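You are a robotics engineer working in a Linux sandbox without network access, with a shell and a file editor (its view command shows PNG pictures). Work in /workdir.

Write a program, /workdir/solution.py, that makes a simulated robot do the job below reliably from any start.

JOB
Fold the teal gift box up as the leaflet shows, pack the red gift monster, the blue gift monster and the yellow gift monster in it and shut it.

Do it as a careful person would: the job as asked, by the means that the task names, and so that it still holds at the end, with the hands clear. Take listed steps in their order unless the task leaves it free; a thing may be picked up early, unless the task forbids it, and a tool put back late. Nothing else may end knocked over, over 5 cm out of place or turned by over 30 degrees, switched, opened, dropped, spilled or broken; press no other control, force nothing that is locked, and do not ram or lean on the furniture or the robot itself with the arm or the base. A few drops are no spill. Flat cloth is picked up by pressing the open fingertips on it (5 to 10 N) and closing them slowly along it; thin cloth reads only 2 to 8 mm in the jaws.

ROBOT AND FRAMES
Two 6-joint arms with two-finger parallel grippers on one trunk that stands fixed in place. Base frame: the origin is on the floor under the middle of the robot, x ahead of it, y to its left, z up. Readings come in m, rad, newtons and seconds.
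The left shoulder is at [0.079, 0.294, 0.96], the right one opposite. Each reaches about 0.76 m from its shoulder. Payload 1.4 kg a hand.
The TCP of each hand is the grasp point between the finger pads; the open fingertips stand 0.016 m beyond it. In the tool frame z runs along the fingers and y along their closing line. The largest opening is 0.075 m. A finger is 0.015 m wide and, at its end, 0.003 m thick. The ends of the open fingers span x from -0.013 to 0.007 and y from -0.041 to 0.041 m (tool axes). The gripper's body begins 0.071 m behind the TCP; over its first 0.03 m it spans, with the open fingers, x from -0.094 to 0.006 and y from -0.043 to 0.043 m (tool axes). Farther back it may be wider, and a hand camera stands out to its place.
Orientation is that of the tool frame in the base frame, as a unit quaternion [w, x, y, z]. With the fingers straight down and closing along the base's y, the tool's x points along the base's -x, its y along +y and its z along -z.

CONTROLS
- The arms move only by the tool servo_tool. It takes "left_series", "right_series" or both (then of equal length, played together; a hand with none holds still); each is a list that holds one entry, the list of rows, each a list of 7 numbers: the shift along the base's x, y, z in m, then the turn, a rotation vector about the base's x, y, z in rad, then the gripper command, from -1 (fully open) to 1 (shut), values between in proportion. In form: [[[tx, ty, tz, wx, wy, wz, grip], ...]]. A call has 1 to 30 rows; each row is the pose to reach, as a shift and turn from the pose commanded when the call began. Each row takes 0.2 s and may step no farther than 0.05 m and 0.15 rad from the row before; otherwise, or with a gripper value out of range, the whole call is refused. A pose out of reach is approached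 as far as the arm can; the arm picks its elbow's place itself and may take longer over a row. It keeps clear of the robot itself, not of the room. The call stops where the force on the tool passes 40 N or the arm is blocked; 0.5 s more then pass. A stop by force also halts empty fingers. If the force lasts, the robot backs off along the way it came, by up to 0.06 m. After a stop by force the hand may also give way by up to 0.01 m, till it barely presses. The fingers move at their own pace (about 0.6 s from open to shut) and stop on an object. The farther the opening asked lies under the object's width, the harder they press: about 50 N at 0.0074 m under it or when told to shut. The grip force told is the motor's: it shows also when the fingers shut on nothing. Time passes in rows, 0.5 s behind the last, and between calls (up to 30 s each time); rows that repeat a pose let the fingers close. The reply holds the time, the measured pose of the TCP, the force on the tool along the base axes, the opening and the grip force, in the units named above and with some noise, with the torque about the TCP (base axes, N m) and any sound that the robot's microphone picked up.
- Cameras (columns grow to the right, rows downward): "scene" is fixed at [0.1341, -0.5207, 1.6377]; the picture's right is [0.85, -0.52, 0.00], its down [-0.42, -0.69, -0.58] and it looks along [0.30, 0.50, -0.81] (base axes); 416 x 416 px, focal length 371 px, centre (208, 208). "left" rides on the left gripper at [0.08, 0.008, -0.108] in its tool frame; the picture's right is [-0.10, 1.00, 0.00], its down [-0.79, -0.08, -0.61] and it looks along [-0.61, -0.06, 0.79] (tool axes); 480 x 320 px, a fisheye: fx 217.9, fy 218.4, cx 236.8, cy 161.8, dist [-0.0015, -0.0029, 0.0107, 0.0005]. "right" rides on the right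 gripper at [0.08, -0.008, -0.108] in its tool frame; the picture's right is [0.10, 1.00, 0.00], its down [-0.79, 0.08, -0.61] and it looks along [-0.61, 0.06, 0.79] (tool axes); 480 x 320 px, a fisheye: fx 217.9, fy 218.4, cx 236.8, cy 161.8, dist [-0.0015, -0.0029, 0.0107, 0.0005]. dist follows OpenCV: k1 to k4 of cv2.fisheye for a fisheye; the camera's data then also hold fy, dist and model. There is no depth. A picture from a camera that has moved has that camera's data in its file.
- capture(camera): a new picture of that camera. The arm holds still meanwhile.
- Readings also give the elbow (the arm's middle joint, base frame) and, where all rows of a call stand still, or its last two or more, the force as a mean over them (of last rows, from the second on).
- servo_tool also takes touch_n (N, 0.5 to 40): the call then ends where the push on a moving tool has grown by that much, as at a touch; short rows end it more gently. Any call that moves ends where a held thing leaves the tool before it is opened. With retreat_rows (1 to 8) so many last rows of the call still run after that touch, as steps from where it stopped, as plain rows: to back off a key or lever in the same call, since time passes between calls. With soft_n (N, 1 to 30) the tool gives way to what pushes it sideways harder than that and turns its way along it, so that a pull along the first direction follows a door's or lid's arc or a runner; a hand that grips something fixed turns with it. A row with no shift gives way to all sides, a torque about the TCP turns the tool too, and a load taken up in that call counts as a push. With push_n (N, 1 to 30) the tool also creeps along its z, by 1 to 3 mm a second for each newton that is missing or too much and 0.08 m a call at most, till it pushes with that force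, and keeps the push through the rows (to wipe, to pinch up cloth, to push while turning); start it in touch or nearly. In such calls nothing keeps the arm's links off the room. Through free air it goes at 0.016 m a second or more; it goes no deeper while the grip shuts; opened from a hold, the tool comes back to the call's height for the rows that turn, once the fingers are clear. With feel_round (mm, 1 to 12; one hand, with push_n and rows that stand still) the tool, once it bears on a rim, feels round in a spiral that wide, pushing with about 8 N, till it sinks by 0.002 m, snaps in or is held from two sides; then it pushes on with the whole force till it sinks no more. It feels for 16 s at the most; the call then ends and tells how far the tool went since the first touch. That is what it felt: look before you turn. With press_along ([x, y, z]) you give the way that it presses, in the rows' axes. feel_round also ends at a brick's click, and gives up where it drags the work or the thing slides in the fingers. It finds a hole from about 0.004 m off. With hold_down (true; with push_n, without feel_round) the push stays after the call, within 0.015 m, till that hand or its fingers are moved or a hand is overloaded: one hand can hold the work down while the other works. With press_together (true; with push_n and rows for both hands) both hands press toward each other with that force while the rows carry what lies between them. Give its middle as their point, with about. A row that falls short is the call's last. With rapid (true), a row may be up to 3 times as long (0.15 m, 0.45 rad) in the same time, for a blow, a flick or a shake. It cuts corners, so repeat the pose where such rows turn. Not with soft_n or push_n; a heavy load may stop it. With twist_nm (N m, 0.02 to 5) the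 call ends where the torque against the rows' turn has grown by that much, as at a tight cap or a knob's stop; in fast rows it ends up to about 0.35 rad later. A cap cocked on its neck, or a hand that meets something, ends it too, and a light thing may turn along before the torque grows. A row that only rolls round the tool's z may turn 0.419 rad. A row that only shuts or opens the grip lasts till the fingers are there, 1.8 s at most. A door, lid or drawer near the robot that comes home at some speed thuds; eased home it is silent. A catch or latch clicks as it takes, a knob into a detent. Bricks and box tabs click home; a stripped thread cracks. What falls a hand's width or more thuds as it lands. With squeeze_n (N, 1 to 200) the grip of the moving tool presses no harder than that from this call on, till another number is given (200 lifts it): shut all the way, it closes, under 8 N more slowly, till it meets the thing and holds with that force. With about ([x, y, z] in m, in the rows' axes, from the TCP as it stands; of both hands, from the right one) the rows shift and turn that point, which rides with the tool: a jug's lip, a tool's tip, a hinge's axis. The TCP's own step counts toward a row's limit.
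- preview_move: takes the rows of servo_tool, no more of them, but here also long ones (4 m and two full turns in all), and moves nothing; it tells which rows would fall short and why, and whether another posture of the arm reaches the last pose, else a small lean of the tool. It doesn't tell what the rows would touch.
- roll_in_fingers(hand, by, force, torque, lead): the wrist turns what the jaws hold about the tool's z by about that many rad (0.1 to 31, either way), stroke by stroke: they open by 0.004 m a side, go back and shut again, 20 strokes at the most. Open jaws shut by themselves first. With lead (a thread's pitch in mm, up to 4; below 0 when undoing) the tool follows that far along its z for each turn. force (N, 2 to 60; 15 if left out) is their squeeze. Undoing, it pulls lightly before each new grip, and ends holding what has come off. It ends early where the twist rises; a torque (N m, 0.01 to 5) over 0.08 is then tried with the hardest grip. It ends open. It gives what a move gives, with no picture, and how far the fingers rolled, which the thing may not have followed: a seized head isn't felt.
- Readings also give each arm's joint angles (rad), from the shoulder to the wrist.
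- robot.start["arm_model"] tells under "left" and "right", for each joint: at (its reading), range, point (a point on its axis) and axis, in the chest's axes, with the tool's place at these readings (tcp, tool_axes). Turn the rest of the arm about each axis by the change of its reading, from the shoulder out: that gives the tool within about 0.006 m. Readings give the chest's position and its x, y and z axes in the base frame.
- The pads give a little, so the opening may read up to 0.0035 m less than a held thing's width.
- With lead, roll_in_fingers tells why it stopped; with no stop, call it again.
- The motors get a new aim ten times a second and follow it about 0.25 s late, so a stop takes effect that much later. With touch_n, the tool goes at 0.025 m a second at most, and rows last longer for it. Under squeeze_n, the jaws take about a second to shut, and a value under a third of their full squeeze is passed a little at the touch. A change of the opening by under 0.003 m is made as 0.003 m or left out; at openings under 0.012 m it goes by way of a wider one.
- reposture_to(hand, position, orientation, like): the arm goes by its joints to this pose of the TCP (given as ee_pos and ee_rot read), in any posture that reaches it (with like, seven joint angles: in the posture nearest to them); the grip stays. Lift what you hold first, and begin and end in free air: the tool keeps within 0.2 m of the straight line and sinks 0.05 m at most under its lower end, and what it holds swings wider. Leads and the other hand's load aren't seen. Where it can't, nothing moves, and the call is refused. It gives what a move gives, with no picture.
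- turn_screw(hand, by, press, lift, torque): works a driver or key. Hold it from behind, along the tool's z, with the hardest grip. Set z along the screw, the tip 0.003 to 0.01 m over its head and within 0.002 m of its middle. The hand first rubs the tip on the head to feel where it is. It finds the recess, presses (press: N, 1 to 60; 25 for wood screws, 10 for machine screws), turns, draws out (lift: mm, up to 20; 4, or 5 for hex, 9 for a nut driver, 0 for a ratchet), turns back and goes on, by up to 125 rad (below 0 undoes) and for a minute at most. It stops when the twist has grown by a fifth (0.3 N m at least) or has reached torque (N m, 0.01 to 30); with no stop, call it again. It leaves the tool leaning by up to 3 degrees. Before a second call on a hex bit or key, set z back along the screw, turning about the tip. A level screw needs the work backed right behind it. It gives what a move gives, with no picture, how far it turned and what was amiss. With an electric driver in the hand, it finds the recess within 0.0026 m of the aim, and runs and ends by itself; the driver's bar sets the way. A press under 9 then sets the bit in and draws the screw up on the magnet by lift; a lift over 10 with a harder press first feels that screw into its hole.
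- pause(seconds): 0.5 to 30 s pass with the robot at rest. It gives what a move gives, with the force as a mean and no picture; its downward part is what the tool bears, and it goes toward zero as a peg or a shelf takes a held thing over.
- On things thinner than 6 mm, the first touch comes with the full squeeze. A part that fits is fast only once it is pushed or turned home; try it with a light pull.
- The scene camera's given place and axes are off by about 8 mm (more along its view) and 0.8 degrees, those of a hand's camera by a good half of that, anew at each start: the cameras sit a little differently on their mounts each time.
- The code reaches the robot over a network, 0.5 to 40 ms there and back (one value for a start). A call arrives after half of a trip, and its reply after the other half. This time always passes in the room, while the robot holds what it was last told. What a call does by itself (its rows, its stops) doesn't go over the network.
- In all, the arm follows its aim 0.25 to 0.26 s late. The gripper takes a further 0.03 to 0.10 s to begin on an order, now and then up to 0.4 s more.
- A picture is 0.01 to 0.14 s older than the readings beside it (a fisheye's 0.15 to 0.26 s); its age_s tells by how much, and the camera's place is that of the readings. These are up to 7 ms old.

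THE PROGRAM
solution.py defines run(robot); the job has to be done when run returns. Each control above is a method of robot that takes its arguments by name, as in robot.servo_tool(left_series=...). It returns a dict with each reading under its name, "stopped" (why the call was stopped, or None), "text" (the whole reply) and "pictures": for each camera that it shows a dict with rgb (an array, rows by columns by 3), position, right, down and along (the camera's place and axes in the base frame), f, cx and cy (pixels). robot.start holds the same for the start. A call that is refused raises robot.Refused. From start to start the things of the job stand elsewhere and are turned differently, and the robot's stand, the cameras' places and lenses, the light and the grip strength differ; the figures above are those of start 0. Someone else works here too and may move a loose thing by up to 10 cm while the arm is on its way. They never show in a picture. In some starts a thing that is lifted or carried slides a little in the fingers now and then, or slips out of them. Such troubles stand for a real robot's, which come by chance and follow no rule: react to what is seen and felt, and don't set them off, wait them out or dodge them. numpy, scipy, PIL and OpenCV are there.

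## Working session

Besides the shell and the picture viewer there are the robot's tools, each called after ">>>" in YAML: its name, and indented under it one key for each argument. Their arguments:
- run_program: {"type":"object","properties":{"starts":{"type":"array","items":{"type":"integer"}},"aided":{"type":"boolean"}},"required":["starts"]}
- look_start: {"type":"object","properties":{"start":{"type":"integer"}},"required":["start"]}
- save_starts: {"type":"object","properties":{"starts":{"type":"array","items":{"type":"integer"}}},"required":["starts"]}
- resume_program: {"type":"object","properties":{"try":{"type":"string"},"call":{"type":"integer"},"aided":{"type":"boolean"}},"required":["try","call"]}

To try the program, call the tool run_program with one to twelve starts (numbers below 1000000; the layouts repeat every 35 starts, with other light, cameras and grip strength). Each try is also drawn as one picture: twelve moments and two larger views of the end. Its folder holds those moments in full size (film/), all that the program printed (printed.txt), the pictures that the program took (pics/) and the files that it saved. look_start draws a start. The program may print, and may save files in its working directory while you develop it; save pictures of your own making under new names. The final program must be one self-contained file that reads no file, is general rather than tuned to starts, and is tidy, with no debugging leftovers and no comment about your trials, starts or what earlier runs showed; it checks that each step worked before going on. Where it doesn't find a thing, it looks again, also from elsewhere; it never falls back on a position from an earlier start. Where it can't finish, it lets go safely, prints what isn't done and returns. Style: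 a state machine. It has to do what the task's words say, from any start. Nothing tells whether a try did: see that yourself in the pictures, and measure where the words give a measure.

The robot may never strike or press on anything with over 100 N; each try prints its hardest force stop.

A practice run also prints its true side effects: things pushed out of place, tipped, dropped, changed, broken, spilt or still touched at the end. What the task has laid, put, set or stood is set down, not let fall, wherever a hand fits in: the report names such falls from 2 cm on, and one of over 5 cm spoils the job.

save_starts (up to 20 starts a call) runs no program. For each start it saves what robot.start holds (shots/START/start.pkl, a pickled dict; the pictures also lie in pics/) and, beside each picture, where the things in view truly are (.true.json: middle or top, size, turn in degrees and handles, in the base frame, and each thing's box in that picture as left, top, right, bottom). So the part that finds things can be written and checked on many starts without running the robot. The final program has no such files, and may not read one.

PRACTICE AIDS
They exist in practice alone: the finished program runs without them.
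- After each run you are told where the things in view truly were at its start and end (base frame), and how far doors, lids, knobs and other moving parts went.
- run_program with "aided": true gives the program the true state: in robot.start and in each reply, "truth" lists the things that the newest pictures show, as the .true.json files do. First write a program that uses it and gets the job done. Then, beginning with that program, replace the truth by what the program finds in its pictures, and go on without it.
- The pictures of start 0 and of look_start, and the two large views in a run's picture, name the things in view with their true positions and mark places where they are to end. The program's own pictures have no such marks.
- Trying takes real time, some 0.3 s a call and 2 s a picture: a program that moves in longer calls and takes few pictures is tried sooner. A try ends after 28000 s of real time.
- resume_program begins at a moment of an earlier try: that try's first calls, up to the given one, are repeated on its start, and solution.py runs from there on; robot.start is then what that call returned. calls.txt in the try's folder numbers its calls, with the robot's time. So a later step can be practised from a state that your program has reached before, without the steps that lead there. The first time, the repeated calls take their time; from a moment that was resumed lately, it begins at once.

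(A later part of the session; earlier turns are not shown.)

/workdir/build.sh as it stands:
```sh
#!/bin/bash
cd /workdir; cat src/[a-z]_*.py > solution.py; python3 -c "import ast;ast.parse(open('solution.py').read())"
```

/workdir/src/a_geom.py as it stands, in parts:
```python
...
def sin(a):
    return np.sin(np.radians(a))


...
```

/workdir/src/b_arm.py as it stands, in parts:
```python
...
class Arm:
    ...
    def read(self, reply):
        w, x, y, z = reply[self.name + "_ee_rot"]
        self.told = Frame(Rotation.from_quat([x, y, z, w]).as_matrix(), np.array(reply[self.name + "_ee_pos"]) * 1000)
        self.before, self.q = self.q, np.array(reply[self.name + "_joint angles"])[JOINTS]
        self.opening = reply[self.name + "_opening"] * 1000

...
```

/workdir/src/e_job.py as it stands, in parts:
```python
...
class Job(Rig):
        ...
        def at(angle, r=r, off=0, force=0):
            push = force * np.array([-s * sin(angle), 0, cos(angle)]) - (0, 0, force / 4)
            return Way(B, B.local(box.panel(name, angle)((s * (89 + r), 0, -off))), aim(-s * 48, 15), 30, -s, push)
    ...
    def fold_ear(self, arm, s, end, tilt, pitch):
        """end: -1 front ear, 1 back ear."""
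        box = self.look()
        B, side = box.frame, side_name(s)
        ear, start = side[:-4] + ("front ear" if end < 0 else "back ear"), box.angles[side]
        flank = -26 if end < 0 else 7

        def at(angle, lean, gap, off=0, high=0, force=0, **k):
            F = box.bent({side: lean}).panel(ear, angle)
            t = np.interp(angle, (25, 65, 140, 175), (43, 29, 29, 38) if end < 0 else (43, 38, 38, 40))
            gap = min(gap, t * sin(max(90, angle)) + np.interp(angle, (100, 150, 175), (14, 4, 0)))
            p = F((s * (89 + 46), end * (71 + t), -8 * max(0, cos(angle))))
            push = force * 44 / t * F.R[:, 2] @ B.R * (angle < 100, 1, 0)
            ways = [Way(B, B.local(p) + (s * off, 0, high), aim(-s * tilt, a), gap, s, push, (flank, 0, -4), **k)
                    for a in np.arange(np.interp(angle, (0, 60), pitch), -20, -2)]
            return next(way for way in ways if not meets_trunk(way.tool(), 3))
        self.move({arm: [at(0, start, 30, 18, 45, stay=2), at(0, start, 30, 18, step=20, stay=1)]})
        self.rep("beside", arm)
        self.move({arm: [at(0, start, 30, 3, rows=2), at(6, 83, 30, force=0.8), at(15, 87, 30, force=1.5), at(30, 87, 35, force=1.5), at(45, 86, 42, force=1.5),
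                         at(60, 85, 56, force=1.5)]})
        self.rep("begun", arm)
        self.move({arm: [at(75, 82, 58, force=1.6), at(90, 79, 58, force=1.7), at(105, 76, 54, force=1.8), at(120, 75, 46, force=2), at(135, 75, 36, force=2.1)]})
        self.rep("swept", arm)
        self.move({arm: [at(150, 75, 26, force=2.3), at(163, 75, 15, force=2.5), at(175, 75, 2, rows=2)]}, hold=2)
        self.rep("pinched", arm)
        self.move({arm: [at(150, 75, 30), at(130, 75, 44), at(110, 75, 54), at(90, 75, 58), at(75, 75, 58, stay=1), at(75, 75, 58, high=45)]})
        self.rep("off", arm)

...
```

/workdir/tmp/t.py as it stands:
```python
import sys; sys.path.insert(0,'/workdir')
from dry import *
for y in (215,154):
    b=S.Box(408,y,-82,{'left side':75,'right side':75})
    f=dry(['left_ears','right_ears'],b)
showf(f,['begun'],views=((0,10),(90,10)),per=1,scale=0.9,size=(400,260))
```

```bash
cd /workdir; cat runs/$(ls runs | tail -1)/out.txt
```

```text
resume (0.0, '/workdir/runs/021_start13/ck_30_66.40.pkl')
drift [np.float64(0.0), np.float64(0.0)]
== left_ears after call 30 t=66.4
 32 beside: L tip(-140 -144 20) err(-1 -4 -1) F(-0 0 1) g30.4 | box [409 155 741] -81 t0 LS=74 LFE=-7 LBE=-7 RS=75 RFE=-6 RBE=-6
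 33 begun: L tip(-80 -116 27) err(6 -1 3) F(0 2 -4) g45.5 | box [409 155 741] -81 t0 LS=85 LFE=54 LBE=-7 RS=75 RFE=-6 RBE=-6
 34 swept: L tip(-79 -92 31) err(8 -14 5) F(-1 4 -4) g27.7 | box [410 155 741] -82 t0 LS=83 LFE=87 LBE=-7 RS=75 RFE=-6 RBE=-6
 35 pinched: L tip(-84 -94 30) err(7 -33 6) F(-1 5 -7) g3.0 | box [410 155 741] -82 t0 LS=89 LFE=81 LBE=-7 RS=75 RFE=-6 RBE=-6
 36 off: L tip(-89 -100 74) err(0 7 2) F(0 -1 -3) g42.9 | box [410 155 741] -82 t0 LS=75 LFE=46 LBE=-7 RS=75 RFE=-6 RBE=-6
 37 beside: L tip(-137 123 19) err(0 -1 -3) F(0 0 -1) g28.7 | box [410 155 741] -82 t0 LS=75 LFE=46 LBE=-7 RS=75 RFE=-6 RBE=-6
 38 begun: L tip(-82 98 23) err(1 -6 -2) F(1 -1 -1) g52.5 | box [410 155 741] -82 t0 LS=83 LFE=46 LBE=68 RS=75 RFE=-6 RBE=-6
 39 swept: L tip(-87 45 28) err(-2 -9 -2) F(1 -0 -2) g34.0 | box [410 155 741] -82 t0 LS=72 LFE=46 LBE=138 RS=75 RFE=-6 RBE=-6
 40 pinched: L tip(-98 44 26) err(-6 3 -3) F(1 -0 1) g6.6 | box [410 155 741] -82 t0 LS=77 LFE=46 LBE=172 RS=75 RFE=-6 RBE=-6
 41 off: L tip(-87 99 77) err(0 5 2) F(-0 -1 2) g52.5 | box [410 155 741] -82 t0 LS=70 LFE=46 LBE=92 RS=75 RFE=-6 RBE=-6
== right_ears after call 42 t=92.5
 44 beside: R tip(138 -145 19) err(-1 -5 -2) F(1 1 3) g30.4 | box [410 155 741] -82 t0 LS=70 LFE=46 LBE=92 RS=75 RFE=-6 RBE=-6
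 45 begun: R tip(72 -106 28) err(-14 8 6) F(1 1 -1) g45.5 | box [410 155 741] -82 t0 LS=70 LFE=46 LBE=92 RS=85 RFE=62 RBE=-6
 46 swept: R tip(71 -88 34) err(-14 -10 8) F(2 4 1) g27.7 | box [412 154 741] -81 t0 LS=70 LFE=46 LBE=92 RS=85 RFE=84 RBE=-6
 47 pinched: R tip(75 -91 33) err(-13 -27 9) F(1 5 -2) g10.6 | box [413 154 741] -80 t0 LS=70 LFE=46 LBE=92 RS=87 RFE=82 RBE=-6
 48 off: R tip(82 -105 75) err(-3 6 4) F(0 -1 -1) g42.9 | box [413 154 741] -80 t0 LS=70 LFE=46 LBE=92 RS=75 RFE=45 RBE=-6
 49 beside: R tip(142 127 18) err(4 -3 -7) F(-1 1 -1) g31.7 | box [413 154 741] -80 t0 LS=70 LFE=46 LBE=92 RS=75 RFE=45 RBE=-6
 50 begun: R tip(74 108 30) err(-7 -3 2) F(-0 -0 -1) g52.8 | box [413 154 741] -80 t0 LS=70 LFE=46 LBE=92 RS=84 RFE=45 RBE=61
 51 swept: R tip(81 69 39) err(0 2 4) F(-2 0 -4) g34.0 | box [411 152 741] -82 t0 LS=70 LFE=46 LBE=92 RS=83 RFE=45 RBE=124
 52 pinched: R tip(99 65 39) err(10 11 4) F(-1 -2 0) g5.0 | box [411 152 741] -82 t0 LS=70 LFE=46 LBE=92 RS=70 RFE=45 RBE=172
 53 off: R tip(77 112 88) err(-3 5 10) F(-0 0 -2) g52.1 | box [411 152 741] -82 t0 LS=70 LFE=46 LBE=92 RS=72 RFE=45 RBE=94
== END None after call 54 t=119.2 box [411 152 741] -82 t0 LS=70 LFE=46 LBE=92 RS=72 RFE=45 RBE=94
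```

```bash
cd /workdir; python3 - <<'EOF'
s=open('src/e_job.py').read()
s=s.replace('''(43, 29, 29, 38) if end < 0 else (43, 38, 38, 40))
            gap = min(gap, t * sin(max(90, angle)) + np.interp(angle, (100, 150, 175), (14, 4, 0)))
''','''(38, 35, 35, 38) if end < 0 else (43, 40, 40, 40))
            gap = min(gap, t * sin(max(90, angle)) + np.interp(angle, (115, 150, 175), (26, 7, 0)))
''')
s=s.replace("at(75, 82, 58, force=1.6), at(90, 79, 58, force=1.7), at(105, 76, 54, force=1.8), at(120, 75, 46, force=2), at(135, 75, 36, force=2.1)","at(75, 82, 70, force=1.6), at(90, 79, 70, force=1.7), at(105, 76, 70, force=1.8), at(120, 75, 70, force=2), at(135, 75, 70, force=2.1)")
open('src/e_job.py','w').write(s)
EOF
./build.sh; python3 tmp/t.py
```

```text
time 51.2
time 50.400000000000006
```

>>> resume_program:
  try: "021_start13"
  call: 30
  aided: true

```text
start 13: the program ran to its end; ended at 119 s after 24 calls; force stops 0; side effects: none; picture: runs/031_start13/film.png
truly, at the start (base frame, m): teal gift box middle [0.441, 0.059, 0.741], turned -70.0 degrees; gift monster middle [0.573, -0.158, 0.76], turned -166.0 degrees; teal gift box inside top [0.442, 0.059, 0.743], turned -70.0 degrees; gift monster middle [0.593, -0.237, 0.759], turned -166.0 degrees; gift monster middle [0.613, -0.314, 0.76], turned -166.0 degrees; teal gift box inner wall middle [0.296, 0.005, 0.741], turned to -0.0 degrees (shut 90.0, open 0.0); teal gift box wall top middle [0.322, 0.015, 0.741], turned to -0.0 degrees (shut 90.0, open 0.0); teal gift box left front ear middle [0.308, 0.131, 0.741], turned to -0.0 degrees (shut 90.0, open 0.0); teal gift box front wall middle [0.348, 0.025, 0.741], turned to -0.0 degrees (shut 90.0, open 0.0);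 teal gift box right front ear middle [0.386, -0.082, 0.741], turned to -0.0 degrees (shut 90.0, open 0.0); teal gift box left side middle [0.401, 0.165, 0.741], turned to 0.0 degrees (shut 90.0, open 0.0); teal gift box right side middle [0.48, -0.048, 0.741], turned to 0.0 degrees (shut 90.0, open 0.0); gift tray middle [0.593, -0.236, 0.745], turned -166.0 degrees; teal gift box left back ear middle [0.494, 0.199, 0.741], turned to 0.0 degrees (shut 90.0, open 0.0); teal gift box back wall middle [0.533, 0.093, 0.741], turned to -0.0 degrees (shut 90.0, open 0.0); teal gift box right back ear middle [0.572, -0.014, 0.741], turned to 0.0 degrees (shut 90.0, open 0.0)
truly, at the end (base frame, m): teal gift box middle [0.41, 0.154, 0.741], turned -82.0 degrees; gift monster middle [0.573, -0.158, 0.76], turned -166.0 degrees; teal gift box inside top [0.412, 0.154, 0.743], turned -82.0 degrees; gift monster middle [0.593, -0.237, 0.759], turned -166.0 degrees; gift monster middle [0.613, -0.314, 0.76], turned -166.0 degrees; teal gift box left side middle [0.396, 0.25, 0.765], turned to 69.9 degrees (shut 90.0, open 0.0); teal gift box left back ear middle [0.469, 0.235, 0.774], turned to 91.5 degrees (shut 90.0, open 0.0); teal gift box left front ear middle [0.332, 0.213, 0.775], turned to 93.6 degrees (shut 90.0, open 0.0); teal gift box right front ear middle [0.352, 0.074, 0.775], turned to 93.2 degrees (shut 90.0, open 0.0); teal gift box back wall middle [0.508, 0.168, 0.742], turned to 0.0 degrees (shut 90.0, open 0.0); teal gift box front wall middle [0.312, 0.139, 0.742], turned to 0.1 degrees (shut 90.0, open 0.0); teal gift box right side middle [0.424, 0.057, 0.765], turned to 69.5 degrees (shut 90.0, open 0.0); teal gift box right back ear middle [0.517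, 0.082, 0.768], turned to 25.0 degrees (shut 90.0, open 0.0); teal gift box wall top middle [0.285, 0.135, 0.742], turned to -0.0 degrees (shut 90.0, open 0.0); teal gift box inner wall middle [0.258, 0.131, 0.742], turned to -0.0 degrees (shut 90.0, open 0.0); teal gift box lid middle [0.6, 0.182, 0.742], turned to -0.0 degrees (shut 90.0, open 0.0)
truly, parts that move: teal gift box inner wall turns from 90 (shut) to 0 (open) degrees: -0 at the start, -0 to -0 on the way, -0 at the end; teal gift box wall top turns from 90 (shut) to 0 (open) degrees: -0 at the start, -0 to -0 on the way, -0 at the end; teal gift box left front ear turns from 90 (shut) to 0 (open) degrees: -0 at the start, -7 to 172 on the way, 93.6 at the end; teal gift box front wall turns from 90 (shut) to 0 (open) degrees: -0 at the start, -0 to 0.1 on the way, 0.1 at the end; teal gift box right front ear turns from 90 (shut) to 0 (open) degrees: -0 at the start, -6 to 172 on the way, 93.2 at the end; teal gift box left side turns from 90 (shut) to 0 (open) degrees: 0 at the start, 0 to 86.2 on the way, 69.9 at the end; teal gift box right side turns from 90 (shut) to 0 (open) degrees: 0 at the start, 0 to 89.2 on the way, 69.5 at the end; teal gift box left back ear turns from 90 (shut) to 0 (open) degrees: 0 at the start, -7 to 172.1 on the way, 91.5 at the end
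```

```bash
cd /workdir; cat runs/$(ls runs | tail -1)/out.txt
```

```text
resume (0.0, '/workdir/runs/021_start13/ck_30_66.40.pkl')
drift [np.float64(0.0), np.float64(0.0)]
== left_ears after call 30 t=66.4
 32 beside: L tip(-141 -138 20) err(-1 -3 -1) F(-0 0 1) g30.4 | box [409 155 741] -81 t0 LS=74 LFE=-7 LBE=-7 RS=75 RFE=-6 RBE=-6
 33 begun: L tip(-85 -119 25) err(4 -1 2) F(1 2 -4) g56.4 | box [409 155 741] -81 t0 LS=86 LFE=51 LBE=-7 RS=75 RFE=-6 RBE=-6
 34 swept: L tip(-82 -62 30) err(8 9 3) F(-2 1 -0) g39.6 | box [409 155 741] -82 t0 LS=84 LFE=127 LBE=-7 RS=75 RFE=-6 RBE=-6
 35 pinched: L tip(-95 -60 31) err(-3 -2 7) F(2 1 -7) g5.3 | box [409 155 741] -82 t0 LS=81 LFE=172 LBE=-7 RS=75 RFE=-6 RBE=-6
 36 off: L tip(-92 -101 74) err(-0 7 2) F(1 -1 -3) g58.1 | box [409 155 741] -82 t0 LS=75 LFE=94 LBE=-7 RS=75 RFE=-6 RBE=-6
 37 beside: L tip(-137 123 19) err(1 -1 -3) F(0 0 -1) g30.0 | box [409 155 741] -82 t0 LS=75 LFE=94 LBE=-7 RS=75 RFE=-6 RBE=-6
 38 begun: L tip(-82 99 21) err(1 -6 -3) F(1 -0 -1) g55.8 | box [409 155 741] -82 t0 LS=84 LFE=94 LBE=68 RS=75 RFE=-6 RBE=-6
 39 swept: L tip(-90 41 28) err(-2 -11 -2) F(0 -0 -1) g43.2 | box [409 155 741] -82 t0 LS=70 LFE=94 LBE=138 RS=75 RFE=-6 RBE=-6
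 40 pinched: L tip(-98 41 26) err(-6 0 -2) F(1 0 0) g7.3 | box [409 155 741] -82 t0 LS=77 LFE=94 LBE=172 RS=75 RFE=-6 RBE=-6
 41 off: L tip(-88 100 77) err(-1 5 2) F(-0 -1 1) g57.8 | box [409 155 741] -82 t0 LS=70 LFE=94 LBE=92 RS=75 RFE=-6 RBE=-6
== right_ears after call 42 t=92.2
 44 beside: R tip(139 -139 19) err(-0 -4 -1) F(0 1 2) g30.0 | box [410 155 741] -82 t0 LS=70 LFE=94 LBE=92 RS=75 RFE=-6 RBE=-6
 45 begun: R tip(81 -115 24) err(-6 2 3) F(-0 2 -3) g55.8 | box [410 155 741] -82 t0 LS=70 LFE=94 LBE=92 RS=89 RFE=50 RBE=-6
 46 swept: R tip(81 -61 33) err(-9 8 7) F(1 1 -1) g39.9 | box [410 155 741] -82 t0 LS=70 LFE=94 LBE=92 RS=83 RFE=125 RBE=-6
 47 pinched: R tip(95 -61 32) err(2 -4 8) F(-2 1 -4) g5.0 | box [410 155 741] -82 t0 LS=70 LFE=94 LBE=92 RS=79 RFE=172 RBE=-6
 48 off: R tip(87 -100 74) err(-4 6 4) F(0 -1 -1) g58.4 | box [410 154 741] -82 t0 LS=70 LFE=94 LBE=92 RS=75 RFE=93 RBE=-6
 49 beside: R tip(140 126 16) err(3 -4 -9) F(0 -0 1) g30.4 | box [410 154 741] -82 t0 LS=70 LFE=94 LBE=92 RS=75 RFE=93 RBE=-6
 50 begun: R tip(74 112 33) err(-8 -1 5) F(-0 -0 -2) g56.4 | box [410 154 741] -82 t0 LS=70 LFE=94 LBE=92 RS=83 RFE=93 RBE=58
 51 swept: R tip(90 48 25) err(2 -12 -8) F(-2 2 -3) g43.6 | box [410 154 741] -82 t0 LS=70 LFE=94 LBE=92 RS=75 RFE=93 RBE=25
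 52 pinched: R tip(98 44 29) err(5 -4 -5) F(-0 -0 1) g2.6 | box [410 154 741] -82 t0 LS=70 LFE=94 LBE=92 RS=69 RFE=93 RBE=25
 53 off: R tip(84 106 87) err(-2 4 9) F(1 -1 0) g58.1 | box [410 154 741] -82 t0 LS=70 LFE=94 LBE=92 RS=70 RFE=93 RBE=25
== END None after call 54 t=119.1 box [410 154 741] -82 t0 LS=70 LFE=94 LBE=92 RS=70 RFE=93 RBE=25
```

```bash
cd /workdir && ls && wc -l src/*.py && cat src/a_geom.py src/b_arm.py
```

```text
build.sh
dev.py
dry.py
lg.py
old
pics
runs
sheet.py
shots
solution.py
src
start0
tmp
view.py
   74 src/a_geom.py
  220 src/b_arm.py
   62 src/c_box.py
  174 src/e_job.py
   81 src/z_dev.py
  611 total
import cv2
import numpy as np
from scipy.ndimage import map_coordinates
from scipy.optimize import least_squares
from scipy.spatial.transform import Rotation

# Lengths are in millimetres, angles in degrees and forces in newtons unless said otherwise.
TABLE = 740.0
EYE = np.eye(3)


class Halt(Exception):
    """A step cannot be carried on."""


def sin(a):
    return np.sin(np.radians(a))


def cos(a):
    return np.cos(np.radians(a))


def wrap(a):
    return (a + 180) % 360 - 180


def norm(v):
    return np.linalg.norm(v, axis=-1)


def expr(w):
    """Rotation matrix of a rotation vector in radians."""
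    return cv2.Rodrigues(np.asarray(w, float))[0]


def logr(R):
    return Rotation.from_matrix(R).as_rotvec()


def rot(x=0.0, y=0.0, z=0.0):
    return expr(np.radians([x, y, z]))


def aim(tilt=0.0, pitch=0.0, roll=0.0, yaw=0.0):
    """Tool orientation in the box's axes. At zero the fingers point down and close along x, with the
    camera to the front; tilt swings them toward +x, pitch toward +y, roll turns the camera toward +x."""
    return rot(z=yaw) @ rot(y=-tilt) @ rot(x=pitch) @ rot(z=90 + roll) @ np.diag([-1.0, 1.0, -1.0])


class Frame:
    """A rigid frame."""

    def __init__(self, R=EYE, p=(0, 0, 0)):
        self.R, self.p = np.array(R, float), np.array(p, float)

    def __call__(self, points):
        return self.p + np.asarray(points, float) @ self.R.T

    def local(self, points):
        return (np.asarray(points, float) - self.p) @ self.R

    def sub(self, R=EYE, at=(0, 0, 0)):
        return Frame(self.R @ R, self(at))

    def turned(self, R, about):
        return self.sub(R, about - R @ about)


WORLD = Frame()


def on_table(x, y, yaw):
    return Frame(rot(z=yaw), (x, y, TABLE))


# ---------------------------------------------------------------- arms

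JOINTS = [0, 1, 3, 4, 5, 6]
STIFFNESS = np.array([80, 80, 80, 10, 10, 10]) * 1e3    # N mm per radian
OPEN = 75.0


def meets_trunk(tool, margin=0):
    x, _, z = tool([(80, 0, -115), (0, 0, 0), (-20, 35, -90), (-20, -35, -90), (-44, 0, -170)]).T
    return np.any((x < 196 + margin) & (z < 878 + margin))


class Chain:
    """Kinematics of one arm; joint angles are in radians."""

    def __init__(self, model, chest):
        self.points = (np.array(model["point"])[JOINTS] + chest) * 1000
        axes = np.array(model["axis"])[JOINTS]
        self.axes = axes / norm(axes)[:, None]
        self.zero = np.array(model["at"])[JOINTS]
        self.low, self.high = np.array(model["range"])[JOINTS].T
        self.tool = Frame(expr(logr(np.array(model["tool_axes"]).T)), (np.array(model["tcp"]) + chest) * 1000)

    def links(self, q):
        """The tool's frame, and each joint's place and axis."""
        R, t, points, axes = EYE, np.zeros(3), np.empty((6, 3)), np.empty((6, 3))
        for i in range(6):
            points[i], axes[i] = R @ self.points[i] + t, R @ self.axes[i]
            R = R @ expr(self.axes[i] * (q[i] - self.zero[i]))
            t = points[i] - R @ self.points[i]
        return Frame(R @ self.tool.R, R @ self.tool.p + t), points, axes

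    def pose(self, q):
        return self.links(q)[0]

    def jacobian(self, q, point=(0, 0, 0)):
        tool, points, axes = self.links(q)
        return np.cross(axes, tool(point) - points).T

    def solve(self, goal, q, margin=0.04):
        for _ in range(60):
            tool, points, axes = self.links(q)
            e = np.r_[goal.p - tool.p, 200 * logr(goal.R @ tool.R.T)]
            if e @ e < 1e-4:
                break
            J = np.vstack([np.cross(axes, tool.p - points).T, 200 * axes.T])
            dq = np.linalg.solve(J.T @ J + (1 + 0.05 * e @ e) * np.eye(6), J.T @ e)
            q = np.clip(q + dq * min(1, 0.4 / np.abs(dq).max()), self.low + margin, self.high - margin)
        return q, norm(e)


class Way:
    """A way-point: a point of the hand goes to `at` in `frame`, with the tool turned as R and pushing with `push`.
    `finger` picks that point: the middle of the tips (0), the tip on the tool's +y (1) or -y (-1) side."""

    def __init__(self, frame, at, R, gap=None, finger=0, push=(0, 0, 0), point=(0, 0, 16), step=40, turn=8, rows=1, stay=0):
        self.at, self.R, self.push = frame(at), frame.R @ R, frame.R @ np.array(push, float)
        self.gap, self.finger, self.point = gap, finger, np.array(point, float)
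        self.step, self.turn, self.rows, self.stay = step, np.radians(turn), rows, stay

    def offset(self, gap):
        return self.point + (0, self.finger * gap / 2, 0)

    def tool(self):
        return Frame(self.R, self.at - self.R @ self.offset(self.gap or 0))


class Arm:
    """One arm: its calibration, and commands that allow for its soft, rubbing joints."""

    def __init__(self, name, start):
        self.name, self.side = name, -1 if name == "left" else 1
        self.chain = Chain(start["arm_model"][name], start["chest position"])
        self.offset, self.reach = np.zeros(6), np.zeros(3)
        self.q = self.chain.zero
        self.read(start)
        self.gap = self.opening
        self.anchor()

    def read(self, reply):
        w, x, y, z = reply[self.name + "_ee_rot"]
        self.told = Frame(Rotation.from_quat([x, y, z, w]).as_matrix(), np.array(reply[self.name + "_ee_pos"]) * 1000)
        self.before, self.q = self.q, np.array(reply[self.name + "_joint angles"])[JOINTS]
        self.opening = reply[self.name + "_opening"] * 1000

    def anchor(self):
        """Take the measured pose as the commanded one, as the robot does after a stop."""
        self.sent, self.sent_q, self.goal = self.told, self.q.copy(), self.q.copy()
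        self.sense, self.trim, self.load = np.zeros(6), np.zeros(6), np.zeros(6)
        self.push = np.zeros(3)

    def pose(self, q=None):
        """Where the tool truly is at these joint readings."""
        return self.chain.pose((self.q if q is None else q) + self.offset).sub(at=self.reach)

    def solve(self, frame, q):
        q, miss = self.chain.solve(frame.sub(at=-self.reach), q + self.offset)
        return q - self.offset, miss

    def friction(self, q):
        """How far each joint trails its command, in radians."""
        tool, points, _ = self.chain.links(q)
        centres = np.array([points[2], points[3], points[4], points[5] + 50 * tool.R[:, 2]])
        weight = (norm((centres - points[0])[:, :2]) - 20) @ [7.4, 7.4, 8.8, 6.9]
        return np.array([0.004, 3e-6 * weight, 0.019, 0.019, 0.015, 0.014])

    def plan(self, ways):
        """Rows of (joint angles, push, push's joint lead, gap) through the way-points."""
        q, push, gap, rows = self.goal, self.push, self.gap, []
        tool = self.pose(q)
        for way in ways:
            start, turn = tool(way.offset(gap)), logr(way.R @ tool.R.T)
            last_gap = gap if way.gap is None else way.gap
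            n = int(max(way.rows, np.ceil(norm(way.at - start) / way.step), np.ceil(norm(turn) / way.turn)))
            for k in np.arange(1, n + 1) / n:
                R, g, f = expr(turn * k) @ tool.R, gap + (last_gap - gap) * k, push + (way.push - push) * k
                target = Frame(R, start + (way.at - start) * k - R @ way.offset(g))
                q, miss = self.solve(target, q)
                if miss > 3:
                    raise Halt(f"the {self.name} hand cannot reach {target.p.round()}")
                if meets_trunk(target):
                    raise Halt(f"the {self.name} hand would meet the trunk at {target.p.round()}")
                rows.append((q, f, self.chain.jacobian(q, way.offset(g) + self.reach).T @ f / STIFFNESS, g))
            rows += rows[-1:] * way.stay
            tool, push, gap = target, way.push, last_gap
        return rows

    def command(self, q, push, load, gap):
        change = q - self.goal
        self.sense = np.clip(self.sense + change / 0.003, -1, 1)
        self.trim *= np.exp(-np.abs(change) / 0.15)
        self.goal, self.push, self.load, self.gap = q, push, load, gap
        return self.lead(q)

    def lead(self, q):
        return np.clip(q + self.sense * self.friction(q) + self.trim + self.load, self.chain.low + 0.01, self.chain.high - 0.01)

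    def force(self, lag):
        """The push of the fingertips that this lag of the joints amounts to."""
        weights = 1 / self.friction(self.q).clip(0.008)
        J = (self.chain.jacobian(self.q, (0, 0, 16)) / STIFFNESS * weights).T
        return np.linalg.lstsq(J, lag * weights, rcond=None)[0]

    def observe(self, limit):
        """Take what the joints trail by, beyond their friction, into the next commands."""
        lag, rub, moved = self.sent_q - self.q - self.load, self.friction(self.q), self.q - self.before
        self.trim = np.where(np.abs(moved) > 0.002, lag - np.sign(moved) * rub, np.clip(self.trim, lag - rub, lag + rub))
        self.trim *= min(1, limit / max(norm(self.force(self.trim)), 0.01))

    def follow(self, q, push, load, gap):
        self.goal, self.push, self.load, self.gap = q, push, load, gap
        self.sense = np.clip((q - self.q) / 0.003, -1, 1)
        return self.lead(q)

    def error(self):
        return self.pose(self.goal).p - self.pose().p


class Rig:
    """Both arms, moved together."""

    def __init__(self, robot):
        self.robot, self.reply = robot, robot.start
        self.arms = self.left, self.right = Arm("left", robot.start), Arm("right", robot.start)

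    def plans(self, paths):
        """The arms' rows, of one length."""
        plans = {arm: arm.plan(ways if isinstance(ways, list) else [ways]) or [(arm.goal, arm.push, arm.load, arm.gap)]
                 for arm, ways in paths.items()}
        return [{arm: plan[min(i, len(plan) - 1)] for arm, plan in plans.items()} for i in range(max(map(len, plans.values())))]

    def move(self, paths, hold=0):
        """Go through the way-points at one go."""
        steps = self.plans(paths)
        self.play([{arm: (arm.command(*row), row[3]) for arm, row in step.items()} for step in steps + steps[-1:] * hold])

    def track(self, paths, limit=5):
        """Go row by row, and make up for whatever holds the hands back, up to `limit` newtons."""
        for step in self.plans(paths):
            for arm in step:
                arm.observe(limit)
            self.play([{arm: (arm.follow(*row), row[3]) for arm, row in step.items()}])

    def settle(self, *arms, within=1.5, tries=2, limit=2):
        for _ in range(tries):
            off = {arm: [] for arm in arms if norm(arm.error()) > within}
            if off:
                self.track(off, limit)

    def play(self, steps):
        rows = {arm: [(arm.sent, None)] for arm in steps[0]}
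        for step in steps:
            for n in range(1, 40):
                parts = {arm: [arm.chain.pose(arm.sent_q + (q - arm.sent_q) * (j + 1) / n) for j in range(n)]
                         for arm, (q, _) in step.items()}
                if all(norm(a.p - b.p) < 48 and norm(logr(a.R @ b.R.T)) < 0.146
                       for arm in step for a, b in zip([rows[arm][-1][0]] + parts[arm], parts[arm])):
                    break
            for arm, (q, gap) in step.items():
                rows[arm] += [(pose, gap) for pose in parts[arm]]
                arm.sent_q = q
        for i in range(1, max(map(len, rows.values())), 30):
            self.send({arm: r[i:i + 30] for arm, r in rows.items()})

    def send(self, rows):
        series = {arm.name + "_series": [[[*((pose.p - arm.sent.p) / 1000).tolist(), *logr(pose.R @ arm.sent.R.T).tolist(),
                                           float(np.clip(1 - 2 * gap / OPEN, -1, 1))] for pose, gap in part]]
                  for arm, part in rows.items()}
        self.reply = self.robot.servo_tool(**series)
        for arm in self.arms:
            arm.read(self.reply)
        for arm, part in rows.items():
            arm.sent = part[-1][0]
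        trouble = self.reply["stopped"] or next((key for key in self.reply if " hand " in key), None)
        if trouble:
            for arm in rows:
                arm.anchor()
            raise Halt(f"the move was cut short ({trouble})")
```

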